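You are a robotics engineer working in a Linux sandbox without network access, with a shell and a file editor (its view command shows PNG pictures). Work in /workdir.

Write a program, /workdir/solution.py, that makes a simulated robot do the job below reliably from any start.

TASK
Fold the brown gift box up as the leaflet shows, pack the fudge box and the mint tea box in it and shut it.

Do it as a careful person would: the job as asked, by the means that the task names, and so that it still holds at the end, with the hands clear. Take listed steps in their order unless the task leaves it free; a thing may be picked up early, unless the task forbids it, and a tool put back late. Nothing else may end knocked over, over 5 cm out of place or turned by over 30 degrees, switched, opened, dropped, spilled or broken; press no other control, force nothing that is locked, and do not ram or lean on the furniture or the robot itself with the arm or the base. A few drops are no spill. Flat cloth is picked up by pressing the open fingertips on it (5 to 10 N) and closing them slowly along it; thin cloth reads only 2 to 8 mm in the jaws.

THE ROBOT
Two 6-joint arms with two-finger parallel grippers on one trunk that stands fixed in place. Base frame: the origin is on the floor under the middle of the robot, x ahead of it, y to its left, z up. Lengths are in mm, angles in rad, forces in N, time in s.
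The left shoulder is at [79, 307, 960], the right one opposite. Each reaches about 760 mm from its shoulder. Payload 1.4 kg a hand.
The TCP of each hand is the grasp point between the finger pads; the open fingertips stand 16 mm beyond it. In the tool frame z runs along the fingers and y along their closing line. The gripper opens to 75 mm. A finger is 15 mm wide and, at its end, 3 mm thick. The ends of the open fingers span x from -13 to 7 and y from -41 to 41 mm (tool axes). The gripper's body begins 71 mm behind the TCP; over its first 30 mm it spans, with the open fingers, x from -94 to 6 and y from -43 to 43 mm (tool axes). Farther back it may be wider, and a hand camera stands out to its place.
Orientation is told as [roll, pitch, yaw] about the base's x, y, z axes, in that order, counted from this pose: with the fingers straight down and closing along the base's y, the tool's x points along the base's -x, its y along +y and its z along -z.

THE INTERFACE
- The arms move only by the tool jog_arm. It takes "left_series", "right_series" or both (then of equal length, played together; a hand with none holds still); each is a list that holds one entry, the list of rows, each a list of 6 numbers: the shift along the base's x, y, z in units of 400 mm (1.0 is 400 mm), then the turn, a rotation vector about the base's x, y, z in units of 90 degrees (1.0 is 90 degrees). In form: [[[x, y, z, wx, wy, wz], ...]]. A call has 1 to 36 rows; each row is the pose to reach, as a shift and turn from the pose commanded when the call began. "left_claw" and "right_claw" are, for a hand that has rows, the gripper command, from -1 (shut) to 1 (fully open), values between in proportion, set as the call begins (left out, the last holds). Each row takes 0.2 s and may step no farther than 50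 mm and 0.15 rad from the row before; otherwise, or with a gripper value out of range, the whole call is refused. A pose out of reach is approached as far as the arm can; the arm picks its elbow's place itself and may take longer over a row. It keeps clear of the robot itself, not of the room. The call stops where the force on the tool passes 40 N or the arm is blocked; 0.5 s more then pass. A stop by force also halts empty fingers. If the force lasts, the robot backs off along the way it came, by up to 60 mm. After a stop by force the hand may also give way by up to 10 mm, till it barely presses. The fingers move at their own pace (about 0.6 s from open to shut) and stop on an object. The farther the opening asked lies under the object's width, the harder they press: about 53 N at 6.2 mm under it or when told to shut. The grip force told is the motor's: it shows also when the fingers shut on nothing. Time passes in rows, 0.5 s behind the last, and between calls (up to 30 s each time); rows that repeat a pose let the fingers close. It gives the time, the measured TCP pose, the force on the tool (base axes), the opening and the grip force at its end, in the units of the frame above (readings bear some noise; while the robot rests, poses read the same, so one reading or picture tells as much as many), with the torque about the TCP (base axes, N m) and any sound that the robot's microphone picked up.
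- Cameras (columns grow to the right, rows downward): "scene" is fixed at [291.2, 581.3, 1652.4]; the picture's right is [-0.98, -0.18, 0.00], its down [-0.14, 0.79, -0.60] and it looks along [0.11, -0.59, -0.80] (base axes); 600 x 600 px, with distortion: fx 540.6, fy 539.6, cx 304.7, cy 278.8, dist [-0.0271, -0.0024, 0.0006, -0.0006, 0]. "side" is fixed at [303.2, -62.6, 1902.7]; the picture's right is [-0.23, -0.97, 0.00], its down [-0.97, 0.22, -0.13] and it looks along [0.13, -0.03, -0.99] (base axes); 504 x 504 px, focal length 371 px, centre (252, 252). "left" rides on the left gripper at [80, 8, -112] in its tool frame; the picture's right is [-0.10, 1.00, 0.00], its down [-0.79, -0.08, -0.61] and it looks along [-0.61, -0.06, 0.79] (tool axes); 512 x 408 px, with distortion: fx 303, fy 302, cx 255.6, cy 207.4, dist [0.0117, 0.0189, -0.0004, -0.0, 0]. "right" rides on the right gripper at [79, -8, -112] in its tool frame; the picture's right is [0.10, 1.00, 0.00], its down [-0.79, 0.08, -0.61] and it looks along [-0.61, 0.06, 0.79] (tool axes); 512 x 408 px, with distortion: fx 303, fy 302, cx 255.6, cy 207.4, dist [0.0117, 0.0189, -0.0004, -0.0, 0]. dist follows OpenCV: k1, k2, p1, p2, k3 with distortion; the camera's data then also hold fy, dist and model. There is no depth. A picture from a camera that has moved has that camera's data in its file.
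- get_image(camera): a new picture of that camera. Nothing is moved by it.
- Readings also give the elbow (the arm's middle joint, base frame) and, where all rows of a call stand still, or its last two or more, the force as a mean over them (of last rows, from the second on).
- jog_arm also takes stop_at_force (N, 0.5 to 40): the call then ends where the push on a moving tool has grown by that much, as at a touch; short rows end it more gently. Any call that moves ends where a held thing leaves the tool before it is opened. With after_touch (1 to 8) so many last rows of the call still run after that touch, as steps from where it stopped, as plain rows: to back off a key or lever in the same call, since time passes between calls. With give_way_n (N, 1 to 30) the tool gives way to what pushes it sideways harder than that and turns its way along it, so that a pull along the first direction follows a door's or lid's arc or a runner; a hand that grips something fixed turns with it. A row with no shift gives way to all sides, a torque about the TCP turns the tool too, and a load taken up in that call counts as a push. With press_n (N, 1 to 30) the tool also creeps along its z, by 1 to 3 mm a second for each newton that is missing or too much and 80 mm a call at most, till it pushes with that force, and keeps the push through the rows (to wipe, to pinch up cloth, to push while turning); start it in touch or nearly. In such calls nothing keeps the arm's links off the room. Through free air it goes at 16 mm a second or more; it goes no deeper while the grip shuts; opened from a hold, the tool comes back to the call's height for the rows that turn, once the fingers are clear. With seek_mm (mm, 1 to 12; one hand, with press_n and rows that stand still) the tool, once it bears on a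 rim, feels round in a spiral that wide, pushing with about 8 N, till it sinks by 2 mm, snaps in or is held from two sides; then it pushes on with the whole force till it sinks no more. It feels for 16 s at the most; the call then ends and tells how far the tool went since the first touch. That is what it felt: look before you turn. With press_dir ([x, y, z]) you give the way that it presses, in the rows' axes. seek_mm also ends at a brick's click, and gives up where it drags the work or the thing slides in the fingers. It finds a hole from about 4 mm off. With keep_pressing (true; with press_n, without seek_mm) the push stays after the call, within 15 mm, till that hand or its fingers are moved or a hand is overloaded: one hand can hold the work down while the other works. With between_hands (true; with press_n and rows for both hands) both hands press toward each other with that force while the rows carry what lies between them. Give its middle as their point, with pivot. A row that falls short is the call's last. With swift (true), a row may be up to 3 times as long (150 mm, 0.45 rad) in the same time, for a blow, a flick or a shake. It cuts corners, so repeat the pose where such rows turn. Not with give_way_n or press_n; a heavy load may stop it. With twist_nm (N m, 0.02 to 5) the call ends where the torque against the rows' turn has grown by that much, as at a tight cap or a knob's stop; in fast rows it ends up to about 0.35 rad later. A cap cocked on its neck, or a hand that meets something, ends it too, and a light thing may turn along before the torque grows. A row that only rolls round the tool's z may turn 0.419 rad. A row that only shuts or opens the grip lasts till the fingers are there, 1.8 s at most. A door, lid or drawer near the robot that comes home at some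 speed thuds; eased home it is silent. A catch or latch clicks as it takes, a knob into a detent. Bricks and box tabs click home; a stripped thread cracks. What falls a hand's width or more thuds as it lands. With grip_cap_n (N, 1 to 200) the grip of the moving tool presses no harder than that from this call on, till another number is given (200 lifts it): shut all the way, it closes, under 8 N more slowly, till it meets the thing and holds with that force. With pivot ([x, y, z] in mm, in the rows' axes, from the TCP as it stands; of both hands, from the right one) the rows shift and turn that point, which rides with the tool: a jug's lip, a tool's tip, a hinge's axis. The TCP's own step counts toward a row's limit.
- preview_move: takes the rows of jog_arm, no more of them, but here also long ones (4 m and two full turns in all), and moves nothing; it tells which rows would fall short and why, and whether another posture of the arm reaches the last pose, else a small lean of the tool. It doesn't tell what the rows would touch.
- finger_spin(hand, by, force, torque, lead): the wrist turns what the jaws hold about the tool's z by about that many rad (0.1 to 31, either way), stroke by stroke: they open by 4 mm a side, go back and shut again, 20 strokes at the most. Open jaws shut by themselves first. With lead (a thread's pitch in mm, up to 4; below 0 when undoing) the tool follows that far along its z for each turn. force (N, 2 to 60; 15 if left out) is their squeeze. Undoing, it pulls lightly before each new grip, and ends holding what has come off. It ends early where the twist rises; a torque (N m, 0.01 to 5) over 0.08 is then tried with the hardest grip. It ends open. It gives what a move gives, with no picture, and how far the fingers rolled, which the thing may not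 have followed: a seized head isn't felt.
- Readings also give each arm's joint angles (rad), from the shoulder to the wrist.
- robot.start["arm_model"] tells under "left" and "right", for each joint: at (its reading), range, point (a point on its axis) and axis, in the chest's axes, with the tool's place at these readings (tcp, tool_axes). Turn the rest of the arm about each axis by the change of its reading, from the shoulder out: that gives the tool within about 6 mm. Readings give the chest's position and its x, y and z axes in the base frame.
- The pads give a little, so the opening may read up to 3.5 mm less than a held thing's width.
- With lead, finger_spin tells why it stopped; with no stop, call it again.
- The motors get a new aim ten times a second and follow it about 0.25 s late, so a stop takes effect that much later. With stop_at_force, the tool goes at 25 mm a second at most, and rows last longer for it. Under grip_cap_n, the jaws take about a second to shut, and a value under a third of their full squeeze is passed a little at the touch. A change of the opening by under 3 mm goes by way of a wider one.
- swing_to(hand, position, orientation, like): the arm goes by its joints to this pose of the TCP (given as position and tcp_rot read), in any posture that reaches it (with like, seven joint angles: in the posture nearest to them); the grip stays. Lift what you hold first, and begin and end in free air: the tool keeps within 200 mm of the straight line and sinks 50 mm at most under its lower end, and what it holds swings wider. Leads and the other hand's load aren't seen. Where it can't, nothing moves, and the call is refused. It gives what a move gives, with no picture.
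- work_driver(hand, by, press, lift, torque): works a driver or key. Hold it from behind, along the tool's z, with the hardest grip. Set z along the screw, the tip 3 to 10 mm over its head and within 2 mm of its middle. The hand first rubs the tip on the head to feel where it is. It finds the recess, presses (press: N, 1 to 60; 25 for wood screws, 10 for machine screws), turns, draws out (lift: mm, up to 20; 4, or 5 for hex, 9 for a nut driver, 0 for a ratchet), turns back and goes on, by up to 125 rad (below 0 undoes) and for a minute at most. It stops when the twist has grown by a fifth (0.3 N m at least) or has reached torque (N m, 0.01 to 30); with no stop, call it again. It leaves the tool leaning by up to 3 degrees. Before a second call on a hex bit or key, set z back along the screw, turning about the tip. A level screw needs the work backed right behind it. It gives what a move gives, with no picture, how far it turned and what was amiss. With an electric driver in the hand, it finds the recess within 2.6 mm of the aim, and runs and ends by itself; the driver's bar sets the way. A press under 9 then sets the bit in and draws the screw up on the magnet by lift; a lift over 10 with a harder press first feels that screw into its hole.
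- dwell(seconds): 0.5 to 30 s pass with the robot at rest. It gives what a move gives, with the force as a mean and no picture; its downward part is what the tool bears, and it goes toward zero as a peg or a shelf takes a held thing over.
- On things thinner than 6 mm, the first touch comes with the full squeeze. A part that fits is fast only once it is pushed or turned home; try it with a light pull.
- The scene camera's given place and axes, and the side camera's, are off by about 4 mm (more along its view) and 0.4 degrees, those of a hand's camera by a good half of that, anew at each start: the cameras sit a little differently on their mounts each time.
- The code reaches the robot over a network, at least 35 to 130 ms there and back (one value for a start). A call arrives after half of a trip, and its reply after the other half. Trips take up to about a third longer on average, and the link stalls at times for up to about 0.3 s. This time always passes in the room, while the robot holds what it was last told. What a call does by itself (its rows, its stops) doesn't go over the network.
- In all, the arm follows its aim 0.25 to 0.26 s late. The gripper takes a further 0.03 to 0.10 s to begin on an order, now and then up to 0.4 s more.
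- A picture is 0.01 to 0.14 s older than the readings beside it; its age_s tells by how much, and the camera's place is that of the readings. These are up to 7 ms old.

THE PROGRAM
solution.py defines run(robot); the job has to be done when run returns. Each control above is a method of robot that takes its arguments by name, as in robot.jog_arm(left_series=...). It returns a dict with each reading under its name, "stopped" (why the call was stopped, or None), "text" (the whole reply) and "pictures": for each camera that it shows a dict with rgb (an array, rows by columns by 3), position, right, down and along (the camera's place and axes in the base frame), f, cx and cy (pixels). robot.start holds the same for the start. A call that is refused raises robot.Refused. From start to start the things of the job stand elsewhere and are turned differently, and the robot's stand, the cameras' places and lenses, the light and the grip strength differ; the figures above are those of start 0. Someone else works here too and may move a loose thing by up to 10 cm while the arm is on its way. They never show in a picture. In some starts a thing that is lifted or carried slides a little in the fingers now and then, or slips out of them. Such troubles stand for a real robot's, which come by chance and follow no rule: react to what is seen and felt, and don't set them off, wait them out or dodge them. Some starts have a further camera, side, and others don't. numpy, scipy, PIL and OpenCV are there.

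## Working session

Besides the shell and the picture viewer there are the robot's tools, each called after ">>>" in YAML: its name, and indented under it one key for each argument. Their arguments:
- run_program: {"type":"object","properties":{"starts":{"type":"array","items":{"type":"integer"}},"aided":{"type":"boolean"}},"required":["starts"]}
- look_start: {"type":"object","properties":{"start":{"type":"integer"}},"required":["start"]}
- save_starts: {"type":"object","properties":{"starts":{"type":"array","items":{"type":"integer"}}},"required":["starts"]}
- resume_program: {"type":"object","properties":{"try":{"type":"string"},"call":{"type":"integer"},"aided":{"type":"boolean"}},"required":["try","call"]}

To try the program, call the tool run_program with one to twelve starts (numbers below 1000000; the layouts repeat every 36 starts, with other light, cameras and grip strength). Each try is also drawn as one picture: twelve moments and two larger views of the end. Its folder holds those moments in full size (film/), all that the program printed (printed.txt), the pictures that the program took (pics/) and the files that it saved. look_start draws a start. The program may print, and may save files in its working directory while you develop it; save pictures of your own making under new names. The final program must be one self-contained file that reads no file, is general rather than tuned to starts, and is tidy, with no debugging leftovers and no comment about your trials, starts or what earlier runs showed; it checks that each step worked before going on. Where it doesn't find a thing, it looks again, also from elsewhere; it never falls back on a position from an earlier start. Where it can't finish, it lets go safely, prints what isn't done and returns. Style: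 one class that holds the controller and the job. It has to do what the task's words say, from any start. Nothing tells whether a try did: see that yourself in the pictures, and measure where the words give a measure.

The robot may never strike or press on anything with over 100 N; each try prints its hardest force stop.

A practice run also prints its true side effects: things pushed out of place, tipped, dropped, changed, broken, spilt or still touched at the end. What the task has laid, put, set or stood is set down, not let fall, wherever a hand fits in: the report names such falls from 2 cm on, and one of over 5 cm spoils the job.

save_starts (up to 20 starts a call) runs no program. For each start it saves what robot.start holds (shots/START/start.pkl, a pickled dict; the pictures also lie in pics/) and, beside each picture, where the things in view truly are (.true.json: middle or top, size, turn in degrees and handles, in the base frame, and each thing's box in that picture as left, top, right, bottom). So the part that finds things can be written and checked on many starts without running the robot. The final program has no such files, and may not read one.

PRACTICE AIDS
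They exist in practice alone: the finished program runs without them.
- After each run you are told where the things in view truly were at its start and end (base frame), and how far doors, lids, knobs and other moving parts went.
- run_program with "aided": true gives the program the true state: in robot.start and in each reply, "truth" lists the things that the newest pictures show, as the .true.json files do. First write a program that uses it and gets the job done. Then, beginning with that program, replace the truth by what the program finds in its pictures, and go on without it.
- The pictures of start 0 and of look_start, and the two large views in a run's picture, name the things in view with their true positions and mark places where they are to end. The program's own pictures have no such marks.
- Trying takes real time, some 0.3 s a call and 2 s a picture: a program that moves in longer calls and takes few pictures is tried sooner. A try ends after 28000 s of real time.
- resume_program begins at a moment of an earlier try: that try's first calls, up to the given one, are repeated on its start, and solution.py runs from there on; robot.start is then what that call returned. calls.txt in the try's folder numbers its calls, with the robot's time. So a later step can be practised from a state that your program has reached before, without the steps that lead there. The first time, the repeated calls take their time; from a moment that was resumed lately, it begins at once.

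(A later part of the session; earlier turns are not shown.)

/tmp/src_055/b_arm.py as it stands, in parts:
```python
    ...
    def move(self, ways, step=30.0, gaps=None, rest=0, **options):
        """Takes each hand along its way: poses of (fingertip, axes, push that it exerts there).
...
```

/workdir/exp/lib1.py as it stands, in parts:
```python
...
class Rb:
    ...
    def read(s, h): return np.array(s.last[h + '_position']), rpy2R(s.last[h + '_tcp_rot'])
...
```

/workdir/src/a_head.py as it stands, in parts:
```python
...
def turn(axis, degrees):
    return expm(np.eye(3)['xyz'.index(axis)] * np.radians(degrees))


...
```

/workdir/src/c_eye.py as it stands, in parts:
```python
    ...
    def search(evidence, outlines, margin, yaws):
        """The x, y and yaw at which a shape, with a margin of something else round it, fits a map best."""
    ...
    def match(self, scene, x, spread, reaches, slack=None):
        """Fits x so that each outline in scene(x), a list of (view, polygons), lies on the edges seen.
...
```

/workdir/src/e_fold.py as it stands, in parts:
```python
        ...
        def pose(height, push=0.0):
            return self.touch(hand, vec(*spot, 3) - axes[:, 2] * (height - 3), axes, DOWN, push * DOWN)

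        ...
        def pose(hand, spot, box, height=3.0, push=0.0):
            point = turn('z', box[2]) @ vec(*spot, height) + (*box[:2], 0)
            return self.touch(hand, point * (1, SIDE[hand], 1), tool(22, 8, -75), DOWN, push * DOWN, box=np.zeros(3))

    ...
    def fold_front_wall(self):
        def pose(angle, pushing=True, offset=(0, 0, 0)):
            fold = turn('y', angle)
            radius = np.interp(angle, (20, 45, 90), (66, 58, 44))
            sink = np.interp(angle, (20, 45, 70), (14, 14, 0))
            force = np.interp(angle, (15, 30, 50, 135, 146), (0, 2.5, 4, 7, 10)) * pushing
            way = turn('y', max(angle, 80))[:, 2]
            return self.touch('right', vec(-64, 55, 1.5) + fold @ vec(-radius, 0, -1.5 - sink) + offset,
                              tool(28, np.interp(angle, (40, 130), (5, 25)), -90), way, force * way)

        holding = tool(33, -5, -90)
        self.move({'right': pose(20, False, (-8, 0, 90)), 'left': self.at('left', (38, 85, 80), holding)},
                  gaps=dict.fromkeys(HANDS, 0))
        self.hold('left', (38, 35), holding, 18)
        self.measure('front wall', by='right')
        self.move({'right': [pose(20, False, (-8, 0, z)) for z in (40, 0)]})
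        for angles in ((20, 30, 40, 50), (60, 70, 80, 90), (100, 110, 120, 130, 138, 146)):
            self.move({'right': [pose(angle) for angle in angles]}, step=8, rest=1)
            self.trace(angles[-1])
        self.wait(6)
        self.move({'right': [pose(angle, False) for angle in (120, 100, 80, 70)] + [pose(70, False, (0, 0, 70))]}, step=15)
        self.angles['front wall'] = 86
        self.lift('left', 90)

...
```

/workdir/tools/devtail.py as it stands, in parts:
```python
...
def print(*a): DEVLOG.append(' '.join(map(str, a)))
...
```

```bash
cd /workdir && cat > tools/seg.py <<'E'
"""seg.py RUN step regex width starts... : lines of a step from dev.txt"""
import sys,glob,re
run,step,rx,w=sys.argv[1:5]
for d in sorted(glob.glob(f'/workdir/runs/{run}_start*'),key=lambda d:int(d.split('start')[-1].split('_')[0])):
    s=d.split('start')[-1]
    if len(sys.argv)>5 and s not in sys.argv[5:]: continue
    cur=None; out=[]
    for l in open(d+'/dev.txt'):
        m=re.match(r'== (\w+) ',l)
        if m: cur=m[1]
        if cur and re.fullmatch(step,cur) and re.search(rx,l):
            l=re.sub(r'\(the readings.*|; the commanded.*','',l.strip()).replace("NOTE ['stopped in",'').replace('the force on the tool passed its limit','force')
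            l=re.sub(r' [LR]\[ *-?\d+ +(29\d|3\d\d) +1[789]\d\] e\[.*?\] a\d+ F\[.*?\] g[\d.]+','',l); l=re.sub(r'\[ +','[',re.sub(r' +',' ',l))
            out.append(l[:int(w)])
    if out: print('--',s); print('\n'.join(out))
E
python3 tools/seg.py 056 2 '^#\d+ (50|90|146) |NOTE.*right hand|EST.*frwa=\d+ \|' 130 0 1 6 15 22 31
```

```text
-- 0
#116 EST 0.69 [364.3 32.1 21.9] d[-2.1 -3.1 0.1] frwa=21 | bawa=11 frwa=19 Lbaea=2 li=-2 box[364, 28, 741]22/0
#118 50 R[-119 58 32] e[-6 0 -2] a1 F[-7 1 -1] g0.0 | bawa=11 frwa=37 Lbaea=2 li=-2 box[365, 28, 741]22/0
#151 EST 0.78 [367.3 38.4 24.2] d[-0. -0.6 0. ] frwa=22 | bawa=13 frwa=20 Lbaea=2 box[367, 34, 741]24/0
#153 50 R[-118 57 32] e[-5 -1 -3] a1 F[-6 0 -2] g0.2 | bawa=13 frwa=39 Lbaea=2 box[368, 34, 741]24/0
#154 90 R[-109 62 35] e[-41 6 -9] a9 F[-11 4 8] g0.2 | bawa=13 frwa=44 Lbaea=2 box[371, 35, 741]26/0
#190 EST 0.79 [366.1 40. 25.7] d[0.2 0.6 0.2] frwa=17 | bawa=13 frwa=16 Lbaea=2 box[366, 36, 741]25/0
#192 50 R[-122 58 31] e[-9 0 -3] a2 F[-5 0 -1] g0.0 | bawa=13 frwa=34 Lbaea=2 box[366, 36, 741]25/0
-- 1
#113 EST 0.83 [356. 30.4 20. ] d[-3.3 0.5 -1. ] frwa=20 | bawa=14 frwa=19 box[361, 36, 741]20/0
#115 50 R[-119 59 31] e[-6 1 -3] a1 F[-5 0 -1] g0.1 | bawa=14 frwa=39 box[361, 36, 741]20/0
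#116 90 R[-113 61 35] e[-44 5 -9] a10 F[-11 3 10] g0.1 | bawa=14 frwa=44 box[361, 36, 741]20/0
#149 EST 0.90 [365.7 37.3 23.2] d[-1.5 -0.8 -0. ] frwa=22 | bawa=15 frwa=22 box[370, 42, 741]23/0
#151 50 R[-116 58 32] e[-3 0 -2] a0 F[-4 0 -1] g0.0 | bawa=15 frwa=43 box[370, 42, 741]23/0
#152 90 R[-74 57 48] e[-6 2 4] a1 F[-5 2 3] g0.0 | bawa=15 frwa=85 box[370, 42, 741]23/0
#153 146 R[-30 56 32] e[0 6 2] a1 F[-11 2 14] g0.0 | bawa=15 frwa=143 Lfrea=-16 Rfrea=-16 box[370, 42, 741]23/0
-- 6
#139 EST 0.80 [358.7 38.5 17.6] d[-6.7 0.4 -2.7] frwa=20 | bawa=13 frwa=19 Lbaea=2 li=-2 box[356, 29, 741]18/0
#141 50 R[-117 55 34] e[-4 -3 -1] a1 F[-4 0 -1] g0.2 | bawa=13 frwa=41 Lbaea=2 li=-2 box[356, 29, 741]18/0
#142 90 R[-107 56 40] e[-39 1 -4] a9 F[-13 3 11] g0.2 | bawa=13 frwa=50 Lbaea=2 li=-2 box[357, 29, 741]19/0
#176 EST 0.85 [364. 40.4 22.6] d[-1.4 -0.5 -0.1] frwa=23 | bawa=16 frwa=23 Lbaea=2 box[361, 30, 741]23/0
#178 50 R[-113 55 34] e[0 -3 0] a1 F[-4 -1 -2] g0.2 | bawa=16 frwa=48 Lbaea=2 box[361, 31, 742]23/0
#179 90 R[-60 56 50] e[8 0 6] a2 F[-3 1 0] g0.2 | bawa=16 frwa=101 Lbaea=2 box[361, 31, 741]23/0
#180 146 R[-28 56 33] e[1 6 3] a2 F[-8 2 12] g0.2 | bawa=16 frwa=142 Lbaea=2 Lfrea=-14 Rfrea=-14 box[362, 31, 741]23/0
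-- 15
#141 EST 0.70 [355.1 43.6 19.2] d[-5.1 2.4 -0.4] frwa=24 | bawa=14 frwa=27 Lbaea=2 box[353, 48, 741]20/0
#143 50 R[-108 59 35] e[5 2 1] a1 F[-3 1 0] g0.0 | bawa=14 frwa=53 Lbaea=2 box[353, 48, 741]20/0
#144 90 R[-62 60 48] e[6 5 3] a1 F[-4 1 2] g0.0 | bawa=14 frwa=98 Lbaea=2 box[353, 48, 741]20/0
#145 146 R[-32 58 31] e[-3 8 2] a2 F[-9 3 16] g0.0 | bawa=14 frwa=143 Lbaea=2 Lfrea=-17 Rfrea=-17 box[353, 48, 741]20/0
-- 22
#105 EST 0.58 [367.2 51.4 20.7] d[-1.1 1.1 -0.2] frwa=22 | bawa=12 frwa=20 li=-2 box[365, 49, 741]21/0
#107 50 R[-118 59 32] e[-5 1 -3] a1 F[-5 0 0] g0.0 | bawa=12 frwa=38 li=-2 box[365, 49, 741]21/0
#108 90 R[-114 61 34] e[-45 6 -10] a10 F[-11 3 8] g0.0 | bawa=12 frwa=41 li=-2 box[365, 50, 741]21/0
#141 EST 0.66 [365.4 42.9 23.1] d[-0.1 0.8 -0.2] frwa=21 | bawa=13 frwa=18 box[363, 41, 741]23/0
#143 50 R[-118 58 32] e[-5 1 -3] a1 F[-5 0 -2] g0.0 | bawa=13 frwa=37 box[363, 41, 741]23/0
#144 90 R[-113 60 35] e[-45 5 -9] a10 F[-11 4 9] g0.0 | bawa=13 frwa=41 box[364, 41, 741]23/0
#177 EST 0.66 [367.6 40.6 23.9] d[0.4 0.1 -0.1] frwa=19 | bawa=13 frwa=17 box[365, 38, 741]24/0
#180 50 R[-120 59 29] e[-7 1 -6] a1 F[-5 0 -1] g0.0 | bawa=13 frwa=32 box[367, 39, 741]24/0
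#181 90 R[-118 61 28] e[-50 6 -16] a11 F[-11 2 7] g0.0 | bawa=13 frwa=32 box[368, 39, 741]24/0
-- 31
#140 EST 0.89 [359.9 39.2 22.3] d[-2.2 2.5 -1.4] frwa=19 | bawa=13 frwa=18 Lbaea=2 li=-2 box[354, 39, 741]23/0
#142 50 R[-116 59 32] e[-3 1 -3] a1 F[-5 0 -1] g0.0 | bawa=13 frwa=41 Lbaea=2 li=-2 box[354, 39, 741]23/0
#143 90 R[-107 60 39] e[-39 5 -6] a9 F[-12 4 12] g0.0 | bawa=13 frwa=49 Lbaea=2 li=-2 box[355, 39, 741]23/0
#176 EST 0.86 [367.2 42. 23.6] d[-0.5 1.1 -0.2] frwa=21 | bawa=15 frwa=21 Lbaea=2 box[361, 41, 741]24/0
#178 50 R[-114 58 34] e[-2 0 -1] a0 F[-3 1 -1] g0.1 | bawa=15 frwa=44 Lbaea=2 box[361, 41, 741]24/0
#179 90 R[-97 58 44] e[-29 3 -1] a6 F[-11 4 13] g0.1 | bawa=15 frwa=62 Lbaea=2 box[362, 41, 741]24/0
#180 146 R[-29 56 32] e[0 6 3] a1 F[-9 2 11] g0.1 | bawa=15 frwa=142 Lbaea=2 Lfrea=-14 Rfrea=-14 box[362, 41, 741]24/0
```

```bash
cd /workdir && python3 - <<'E'
def sub(f,a,b):
    s=open(f).read(); assert s.count(a)==1,(f,a,s.count(a)); open(f,'w').write(s.replace(a,b))
f='src/e_fold.py'
sub(f,'''            radius = np.interp(angle, (20, 45, 90), (66, 58, 44))
            sink = np.interp(angle, (20, 45, 70), (14, 14, 0))
            force = np.interp(angle, (15, 30, 50, 135, 146), (0, 2.5, 4, 7, 10)) * pushing
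            way = turn('y', max(angle, 80))[:, 2]''','''            radius = np.interp(angle, (20, 45, 70, 90), (61, 55, 52, 44))
            sink = np.interp(angle, (20, 45, 70, 85), (15, 10, 4, 0))
            force = np.interp(angle, (20, 50, 135, 146), (3.5, 4.5, 7, 10)) * pushing
            way = turn('y', max(angle, np.interp(angle, (20, 40), (90, 70))))[:, 2]''')
sub(f,'''        self.move({'right': [pose(20, False, (-8, 0, z)) for z in (40, 0)]})
        for angles in ((20, 30, 40, 50), (60, 70, 80, 90), (100, 110, 120, 130, 138, 146)):''','''        start = np.clip(self.angles['front wall'], 20, 45)
        self.move({'right': [pose(start, False, (-12, 0, z)) for z in (40, 0)]})
        for angles in ([start], np.linspace(start, 55, 5)[1:], (65, 75, 90), (100, 110, 120, 130, 138, 146)):''')
sub(f,"pose(20, False, (-8, 0, 90))","pose(20, False, (-12, 0, 90))")
E
python3 - <<'E'
s=open('/workdir/tools/seg.py').read()
s=s.replace("            out.append(","            if os.environ.get('K'): l=re.sub(r' (\\w+)=-?[\\d.]+',lambda m:m[0] if re.search(os.environ['K'],m[1]) else '',l)\n            out.append(").replace('import sys,','import os,sys,')
open('/workdir/tools/seg.py','w').write(s)
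E
K='^(bawa|Rinwa|Rouwa|Rwato|Rbaea|Rfrea)' python3 tools/seg.py 056 9 'ear held|roll|loose|press|NOTE|EST.*Rouwa=\d+ Rinwa=\d+ \||FAIL' 200 6 23 | awk '/^--/{n=0} {if(n<17)print; n++}'
```

```text
-- 6
#362 ear held L[15 97 40] e[0 -3 3] a1 F[-2 0 16] g2.2 | bawa=86 Rbaea=84 Rfrea=93 Rinwa=20 Rouwa=50 box[410, -5, 742]0/0
#368 roll 60 R[15 85 89] e[0 -6 10] a2 F[-4 2 6] g74.9 | bawa=87 Rbaea=89 Rfrea=93 Rinwa=20 Rouwa=88 box[410, -5, 741]0/0
#369 roll 90 R[25 81 84] e[10 -3 24] a3 F[-9 7 16] g65.6 | bawa=87 Rbaea=96 Rfrea=93 Rinwa=20 Rouwa=90 box[417, -2, 741]2/0
#370 row 6 (right hand): force at 40 N 
#371 roll 120 R[29 84 67] e[14 1 21] a4 F[-2 5 13] g49.8 | bawa=87 Rbaea=90 Rfrea=93 Rinwa=24 Rouwa=90 box[420, 0, 741]3/0
#372 roll 150 R[30 92 64] e[15 1 32] a4 F[-7 4 18] g32.7 | bawa=87 Rbaea=90 Rfrea=93 Rinwa=27 Rouwa=90 Rwato=4 box[420, 0, 741]3/0
#373 roll 170 R[32 98 66] e[17 1 41] a7 F[-12 8 23] g19.6 | bawa=87 Rbaea=90 Rfrea=93 Rinwa=16 Rouwa=90 Rwato=5 box[420, 0, 741]2/0
#374 row 3 (right hand): the held thing left the tool
#374 FAIL press_home<lock_side L[41 96 40] e[0 0 0] a0 F[0 2 2] g2.3 R[46 105 70] e[0 0 0] a0 F[-2 2 2] g12.4 | bawa=87 Rbaea=90 Rfrea=93 Rinwa=11 Rouwa=89 box[430, 0, 742]5/0
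#394 ear held L[13 96 38] e[-2 -4 1] a2 F[-2 1 17] g2.0 | bawa=91 Rbaea=88 Rfrea=93 Rinwa=21 Rouwa=50 box[421, 35, 742]-7/0
#400 roll 60 R[13 83 96] e[-2 -8 17] a3 F[-6 7 13] g74.8 | bawa=91 Rbaea=91 Rfrea=93 Rinwa=20 Rouwa=90 Rwato=2 box[421, 35, 741]-7/0
#401 roll 90 R[26 77 92] e[11 -7 32] a4 F[-8 9 19] g65.3 | bawa=91 Rbaea=104 Rfrea=93 Rinwa=20 Rouwa=91 Rwato=9 box[431, 41, 741]-4/0
#402 row 1 (right hand): force at 40 N 
#402 FAIL roll_side<lock_side L[37 101 41] e[0 0 0] a0 F[0 2 3] g2.0 R[30 78 93] e[0 0 0] a0 F[-1 2 0] g60.8 | bawa=91 Rbaea=96 Rfrea=93 Rinwa=15 Rouwa=90 Rwato=2 box[433, 42, 741]-4/0
#426 ear held L[14 97 40] e[-1 -3 3] a1 F[-1 0 18] g2.3 | bawa=92 Rbaea=88 Rfrea=93 Rinwa=16 Rouwa=51 box[435, 83, 741]-10/0
#430 EST 0.07 [419.2 110.9 -16.4] d[-20.4 14.6 -4.5] Rouwa=150 Rinwa=12 | bawa=92 Rbaea=88 Rfrea=93 Rinwa=16 Rouwa=51 box[436, 83, 741]-10/0
-- 23
#404 ear held L[17 96 41] e[2 -4 3] a1 F[-2 0 16] g2.1 | bawa=89 Rbaea=88 Rfrea=93 Rinwa=22 Rouwa=48 box[417, -4, 742]0/0
#408 EST 0.27 [417.3 2.1 -0.1] d[-0.5 0.7 -0.4] Rouwa=44 Rinwa=28 | bawa=89 Rbaea=88 Rfrea=93 Rinwa=22 Rouwa=48 box[417, -4, 742]0/0
#410 roll 60 R[16 97 78] e[1 6 -1] a1 F[-4 3 3] g74.8 | bawa=92 Rbaea=90 Rfrea=93 Rinwa=55 Rouwa=88 Rwato=12 box[417, -4, 741]0/0
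#411 roll 90 R[20 83 67] e[5 -1 7] a1 F[0 2 3] g65.7 | bawa=92 Rbaea=90 Rfrea=93 Rinwa=75 Rouwa=89 Rwato=12 box[417, -4, 741]0/0
#412 roll 120 R[25 80 58] e[10 -3 12] a2 F[-1 1 4] g50.0 | bawa=92 Rbaea=93 Rfrea=93 Rinwa=99 Rouwa=90 Rwato=11 box[418, -4, 741]0/0
#413 row 5 (right hand): the held thing left the tool
#414 roll 150 R[27 88 43] e[12 -2 11] a3 F[2 1 5] g32.3 | bawa=92 Rbaea=95 Rfrea=93 Rinwa=130 Rouwa=90 Rwato=12 box[418, -3, 741]0/0
#415 roll 170 R[27 95 42] e[12 -3 16] a4 F[-3 2 6] g18.1 | bawa=92 Rbaea=90 Rfrea=90 Rinwa=133 Rouwa=90 Rwato=28 box[418, -3, 741]0/0
#416 loose R[34 100 40] e[6 -1 14] a2 F[-6 4 8] g11.9 | bawa=91 Rbaea=90 Rfrea=90 Rinwa=128 Rouwa=90 Rwato=44 box[421, -4, 741]1/0
#417 press 16 9.3 L[16 94 39] e[1 -4 2] a1 F[-2 0 19] g2.1 R[37 102 24] e[9 2 6] a3 F[1 1 12] g9.7 | bawa=91 Rbaea=90 Rfrea=90 Rinwa=122 Rouwa=90 Rwato=57 box[421, -4, 741]1/0
#418 row 3 (right hand): the held thing left the tool
#419 press 26 9.3 L[16 95 38] e[1 -3 1] a1 F[-1 1 22] g2.3 R[34 101 19] e[6 1 0] a2 F[1 -1 24] g9.5 | bawa=91 Rbaea=90 Rfrea=90 Rinwa=120 Rouwa=90 Rwato=60 box[421, -3, 741]1/0
#420 row 6 (right hand): the arm was blocked
#421 press 32 9.3 L[16 95 38] e[1 -3 1] a1 F[2 1 17] g2.3 R[33 102 17] e[5 2 -2] a2 F[1 -2 27] g9.4 | bawa=91 Rbaea=90 Rfrea=90 Rinwa=117 Rouwa=90 Rwato=62 box[421, -3, 741]1/0
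#422 press 32 8.6 L[17 96 38] e[1 -2 1] a1 F[0 1 13] g2.0 R[34 100 17] e[6 0 -1] a2 F[-2 0 33] g9.5 | bawa=91 Rbaea=90 Rfrea=90 Rinwa=115 Rouwa=90 Rwato=65 box[421, -3, 741]1/0
#423 row 5 (right hand): the arm was blocked
```

```bash
cd /workdir && K='^(bawa|Linwa|Louwa|Lwato)' python3 tools/seg.py 056 11 'roll|loose|press|NOTE|EST.*Louwa=\d+ Linwa=\d+ \||FAIL' 170 1 5 15 31 | awk '/^--/{n=0;f=0} {if(!f)print; if(/FAIL/)f=1}'
```

```text
-- 1
#388 EST 0.23 [417. -1.9 -0. ] d[-3. -1.9 -0. ] Louwa=166 Linwa=49 | bawa=90 Linwa=21 Louwa=49 box[421, 3, 741]-1/0
#389 row 13 (left hand): force at 40 N 
#389 FAIL roll_side<lock_side L[6 121 27] e[0 0 0] a0 F[0 3 3] g74.9 R[-59 56 35] e[0 0 0] a0 F[-1 1 2] g2.5 | bawa=90 Linwa=20 Louwa=91 box[429, -15, 742]-5/0
-- 5
#495 EST 0.41 [420.8 -2.2 -0.9] d[0.8 -2.2 -0.9] Louwa=109 Linwa=37 | bawa=90 Linwa=22 Louwa=48 box[424, 7, 741]0/0
#497 roll 60 L[19 99 88] e[4 8 9] a1 F[-8 7 10] g74.8 | bawa=90 Linwa=22 Louwa=66 box[426, 5, 741]-1/0
#498 roll 90 L[31 79 90] e[16 -4 30] a4 F[-8 7 18] g65.4 | bawa=90 Linwa=22 Louwa=78 Lwato=-3 box[433, -5, 741]-4/0
#499 roll 120 L[27 77 61] e[12 -6 15] a3 F[-1 0 4] g50.4 | bawa=90 Linwa=36 Louwa=82 Lwato=6 box[433, -5, 741]-4/0
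#500 roll 150 L[26 76 68] e[11 -14 36] a4 F[-6 3 23] g39.4 | bawa=90 Linwa=34 Louwa=90 box[437, -3, 746]-1/4
#501 roll 170 L[27 78 68] e[12 -20 43] a5 F[-10 3 30] g39.4 | bawa=90 Linwa=33 Louwa=90 box[437, -3, 746]-1/4
#506 loose L[32 100 67] e[5 -21 41] a4 F[-12 2 30] g38.5 | bawa=90 Linwa=32 Louwa=90 box[440, -2, 743]0/1
#507 row 4 (left hand): force at 41 N 
#507 FAIL press_home<lock_side L[41 97 77] e[0 0 0] a0 F[-1 2 9] g36.4 | bawa=90 Linwa=25 Louwa=90 Lwato=3 box[448, -2, 742]3/1
-- 15
#390 EST 0.12 [421.4 -21.2 -0.4] d[1.4 -21.2 -0.4] Louwa=106 Linwa=27 | bawa=90 Linwa=22 Louwa=49 box[419, -6, 741]1/0
#392 roll 60 L[12 97 76] e[-3 6 -3] a1 F[-2 2 1] g74.9 | bawa=90 Linwa=21 Louwa=73 box[420, -7, 741]1/0
#393 roll 90 L[12 88 60] e[-3 5 -1] a1 F[-1 1 3] g66.0 | bawa=90 Linwa=25 Louwa=85 Lwato=2 box[420, -7, 741]1/0
#394 roll 120 L[18 92 56] e[3 8 10] a2 F[0 4 9] g51.7 | bawa=90 Linwa=43 Louwa=84 Lwato=6 box[420, -7, 744]1/2
#395 roll 150 L[14 90 57] e[-1 0 25] a2 F[-1 3 25] g49.8 | bawa=90 Linwa=54 Louwa=88 box[420, -7, 748]1/6
#396 roll 170 L[15 92 57] e[0 -6 32] a2 F[-6 4 30] g49.8 | bawa=90 Linwa=54 Louwa=86 box[420, -7, 748]1/6
#401 loose L[35 100 41] e[7 2 15] a2 F[-2 2 9] g45.6 | bawa=89 Linwa=55 Louwa=67 Lwato=44 box[436, -34, 803]-3/31
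#402 press 16 9.3 L[36 101 33] e[8 1 14] a2 F[-1 4 24] g45.8 | bawa=89 Linwa=51 Louwa=90 Lwato=57 box[429, 7, 840]-12/62
#403 press 26 9.3 L[33 106 26] e[5 6 7] a1 F[-1 7 30] g45.8 | bawa=89 Linwa=50 Louwa=90 Lwato=58 box[430, 9, 841]-11/63
#404 row 5 (left hand): the arm was blocked
#405 NOTE ['the left forearm leant on something, up to 9 N']
#405 press 32 9.3 L[40 99 25] e[12 -1 7] a3 F[-4 9 32] g33.4 | bawa=88 Linwa=38 Louwa=89 Lwato=56 box[449, 5, 849]-16/76
#406 NOTE ['the left forearm leant on something, up to 9 N', 'stopped in row 1 (left hand): the arm was blocked
#407 NOTE ['the left forearm leant on something, up to 6 N']
#407 press 32 8.6 L[45 98 23] e[17 -2 4] a5 F[2 6 24] g33.4 | bawa=88 Linwa=36 Louwa=85 Lwato=59 box[460, 3, 847]-2/76
#408 row 6 (left hand): the arm was blocked
#409 row 5 (left hand): the arm was blocked
#410 row 4 (left hand): the arm was blocked
#411 press 35 8.0 L[47 100 30] e[19 0 11] a6 F[5 2 12] g32.8 | bawa=88 Linwa=39 Louwa=82 Lwato=56 box[462, 2, 845]8/74
#412 row 10 (left hand): the arm was blocked
#413 row 5 (left hand): the arm was blocked
#414 row 4 (left hand): the arm was blocked
#415 row 3 (left hand): the arm was blocked
#415 FAIL press_home<lock_side L[49 101 32] e[0 0 0] a0 F[0 2 4] g32.9 | bawa=87 Linwa=39 Louwa=81 Lwato=55 box[462, 0, 843]12/73
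-- 31
#417 EST 0.32 [417.6 -1.2 -0.5] d[-2.4 -1.2 -0.5] Louwa=101 Linwa=35 | bawa=91 Linwa=21 Louwa=49 box[411, 0, 741]0/0
#419 roll 60 L[20 98 87] e[5 6 8] a1 F[-8 7 12] g75.2 | bawa=91 Linwa=21 Louwa=65 box[413, -2, 741]-1/0
#420 roll 90 L[33 108 70] e[18 25 10] a6 F[-1 8 11] g66.1 | bawa=91 Linwa=34 Louwa=46 Lwato=7 box[418, -10, 741]-3/0
#421 roll 120 L[34 119 57] e[19 36 11] a8 F[2 7 8] g50.9 | bawa=91 Linwa=58 Louwa=37 Lwato=14 box[418, -10, 743]-3/1
#422 roll 150 L[35 129 47] e[20 38 15] a10 F[3 8 7] g32.6 | bawa=91 Linwa=84 Louwa=29 Lwato=14 box[417, -11, 742]-4/1
#423 row 3 (left hand): the held thing left the tool
#423 FAIL roll_side<lock_side L[33 145 41] e[0 0 0] a0 F[0 0 1] g20.2 R[-60 53 34] e[0 0 0] a0 F[0 2 5] g2.1 | bawa=90 Linwa=85 Louwa=18 Lwato=9 box[416, -12, 742]-3/0
```

```bash
cd /workdir && K='^(bawa|Rinwa|Rouwa|Rwato)' python3 tools/seg.py 056 9 'roll|loose|press|NOTE.*click|EST.*Rouwa=\d+ Rinwa=\d+ \||FAIL' 170 1 5 15 31 | sed 's/ L\[[^R]*R\[/ R[/; s/ box.*//' ; K='^(bawa|Rinwa|Rouwa|Rwato)' python3 tools/seg.py 056 9 'press|FAIL' 170 23 | sed 's/ L\[[^R]*R\[/ R[/; s/ box.*//' | sed -n '6,8p'
```

```text
-- 1
#325 EST 0.36 [412.5 3.6 -0.1] d[-2.1 2.1 -1. ] Rouwa=51 Rinwa=12 | bawa=88 Rinwa=21 Rouwa=48
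#327 roll 60 R[14 98 77] e[-1 6 -2] a1 F[-4 3 2] g74.2 | bawa=88 Rinwa=49 Rouwa=90 Rwato=16
#328 roll 90 R[16 82 65] e[1 -2 5] a1 F[0 1 3] g66.3 | bawa=88 Rinwa=66 Rouwa=90 Rwato=21
#329 roll 120 R[18 82 50] e[3 -1 5] a1 F[0 1 3] g50.4 | bawa=89 Rinwa=96 Rouwa=90 Rwato=21
#330 roll 150 R[19 91 37] e[4 0 6] a1 F[0 0 2] g31.5 | bawa=89 Rinwa=130 Rouwa=90 Rwato=16
#332 roll 170 R[20 99 33] e[5 1 8] a2 F[-1 0 6] g17.1 | bawa=89 Rinwa=128 Rouwa=90 Rwato=38
#333 loose R[27 100 33] e[-1 3 7] a1 F[-3 2 4] g10.3 | bawa=89 Rinwa=125 Rouwa=90 Rwato=52
#336 press 16 9.3 R[26 100 20] e[-2 0 1] a1 F[-6 -1 24] g9.5 | bawa=90 Rinwa=116 Rouwa=90 Rwato=64
#337 press 26 9.3 R[22 103 13] e[-6 3 -5] a2 F[-2 -1 26] g9.6 | bawa=90 Rinwa=104 Rouwa=90 Rwato=76
#338 NOTE ['heard: click, click']
#338 press 32 9.3 R[23 104 13] e[-5 4 -6] a1 F[-1 -1 30] g9.6 | bawa=90 Rinwa=100 Rouwa=90 Rwato=80
-- 5
#432 EST 0.39 [414. 0.9 -1.3] d[-4. -0.6 -2. ] Rouwa=56 Rinwa=9 | bawa=87 Rinwa=22 Rouwa=49
#434 roll 60 R[13 96 78] e[-2 5 -1] a1 F[-3 3 2] g74.2 | bawa=88 Rinwa=50 Rouwa=90 Rwato=15
#435 roll 90 R[18 80 67] e[3 -3 7] a1 F[0 0 3] g66.7 | bawa=88 Rinwa=72 Rouwa=90 Rwato=15
#436 roll 120 R[18 80 52] e[3 -3 7] a1 F[-1 -1 2] g49.9 | bawa=88 Rinwa=105 Rouwa=88 Rwato=14
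#437 roll 150 R[18 88 36] e[3 -2 4] a1 F[0 1 3] g30.2 | bawa=89 Rinwa=138 Rouwa=90 Rwato=11
#438 roll 170 R[21 95 35] e[6 -3 10] a2 F[-2 0 2] g18.3 | bawa=89 Rinwa=130 Rouwa=90 Rwato=34
#439 loose R[28 100 35] e[0 -2 9] a1 F[-4 2 5] g10.7 | bawa=89 Rinwa=125 Rouwa=90 Rwato=51
#441 press 16 9.3 R[31 101 23] e[3 1 4] a1 F[-3 1 19] g9.3 | bawa=89 Rinwa=117 Rouwa=90 Rwato=63
#443 press 26 9.3 R[29 102 17] e[1 2 -2] a1 F[-1 -2 25] g9.2 | bawa=90 Rinwa=109 Rouwa=90 Rwato=71
#444 press 32 9.3 R[29 102 16] e[1 2 -3] a1 F[1 -3 28] g9.3 | bawa=90 Rinwa=101 Rouwa=90 Rwato=79
#445 NOTE ['heard: click, click']
#445 press 32 8.6 R[29 102 16] e[1 2 -3] a1 F[1 -2 30] g9.3 | bawa=90 Rinwa=100 Rouwa=90 Rwato=80
-- 15
#320 EST 0.33 [416.1 1.8 0.3] d[-1.4 -0.1 -1. ] Rouwa=54 Rinwa=15 | bawa=88 Rinwa=21 Rouwa=50
#322 roll 60 R[15 96 78] e[0 4 -1] a0 F[-3 3 2] g74.6 | bawa=88 Rinwa=49 Rouwa=90 Rwato=15
#323 roll 90 R[18 82 66] e[3 -1 6] a1 F[0 0 3] g65.9 | bawa=89 Rinwa=71 Rouwa=90 Rwato=17
#324 roll 120 R[19 80 53] e[4 -3 8] a2 F[0 0 4] g49.6 | bawa=89 Rinwa=101 Rouwa=90 Rwato=16
#325 roll 150 R[19 90 38] e[4 0 6] a1 F[-1 1 2] g32.3 | bawa=89 Rinwa=136 Rouwa=90 Rwato=14
#326 roll 170 R[22 95 37] e[7 -2 12] a2 F[-3 1 4] g18.1 | bawa=89 Rinwa=131 Rouwa=90 Rwato=34
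#327 loose R[31 100 36] e[3 -1 10] a2 F[-4 2 5] g10.6 | bawa=89 Rinwa=125 Rouwa=90 Rwato=50
#330 press 16 9.3 R[29 98 22] e[1 -2 3] a1 F[0 0 16] g9.5 | bawa=90 Rinwa=111 Rouwa=90 Rwato=69
#331 NOTE ['heard: click, click']
#331 press 26 9.3 R[27 97 17] e[-1 -3 -2] a1 F[0 1 24] g9.3 | bawa=90 Rinwa=100 Rouwa=90 Rwato=80
-- 31
#352 EST 0.44 [412.1 2.6 0.5] d[-0.9 -1.7 0.2] Rouwa=48 Rinwa=23 | bawa=87 Rinwa=20 Rouwa=48
#354 roll 60 R[14 96 77] e[-1 5 -2] a1 F[-3 3 1] g74.9 | bawa=88 Rinwa=46 Rouwa=90 Rwato=17
#355 roll 90 R[18 82 66] e[3 -1 6] a1 F[0 0 2] g65.8 | bawa=88 Rinwa=63 Rouwa=90 Rwato=23
#356 roll 120 R[19 80 52] e[4 -3 6] a2 F[0 0 3] g49.9 | bawa=88 Rinwa=93 Rouwa=90 Rwato=23
#357 roll 150 R[19 88 38] e[4 -2 6] a1 F[-1 1 3] g32.0 | bawa=88 Rinwa=128 Rouwa=89 Rwato=18
#360 roll 170 R[22 96 35] e[7 -2 10] a2 F[-1 -1 5] g17.0 | bawa=89 Rinwa=128 Rouwa=90 Rwato=38
#362 loose R[28 100 31] e[0 0 6] a1 F[-4 1 5] g10.6 | bawa=89 Rinwa=123 Rouwa=90 Rwato=53
#364 press 16 9.3 R[31 99 21] e[3 -1 2] a1 F[-1 -1 20] g9.2 | bawa=90 Rinwa=118 Rouwa=90 Rwato=61
#365 press 26 9.3 R[29 100 18] e[1 0 -1] a1 F[0 -3 24] g9.2 | bawa=90 Rinwa=114 Rouwa=90 Rwato=66
#366 press 32 9.3 R[29 101 15] e[1 1 -4] a1 F[4 -3 27] g9.7 | bawa=90 Rinwa=100 Rouwa=90 Rwato=80
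#367 NOTE ['heard: click, click']
#367 press 32 8.6 R[29 101 15] e[1 1 -4] a1 F[2 -1 27] g9.7 | bawa=90 Rinwa=100 Rouwa=90 Rwato=80
#424 press 35 8.0 L[17 95 39] e[2 -3 1] a1 F[1 1 14] g2.0 | bawa=91 Rinwa=113 Rouwa=90 Rwato=67
#426 press 37 9.3 L[18 95 39] e[3 -3 1] a1 F[2 1 8] g2.1 | bawa=91 Rinwa=111 Rouwa=90 Rwato=69
#429 FAIL press_home<lock_side R[27 98 93] e[-1 -2 -6] a1 F[0 0 1] g30.4 | bawa=91 Rinwa=76 Rouwa=53 Rwato=39
```

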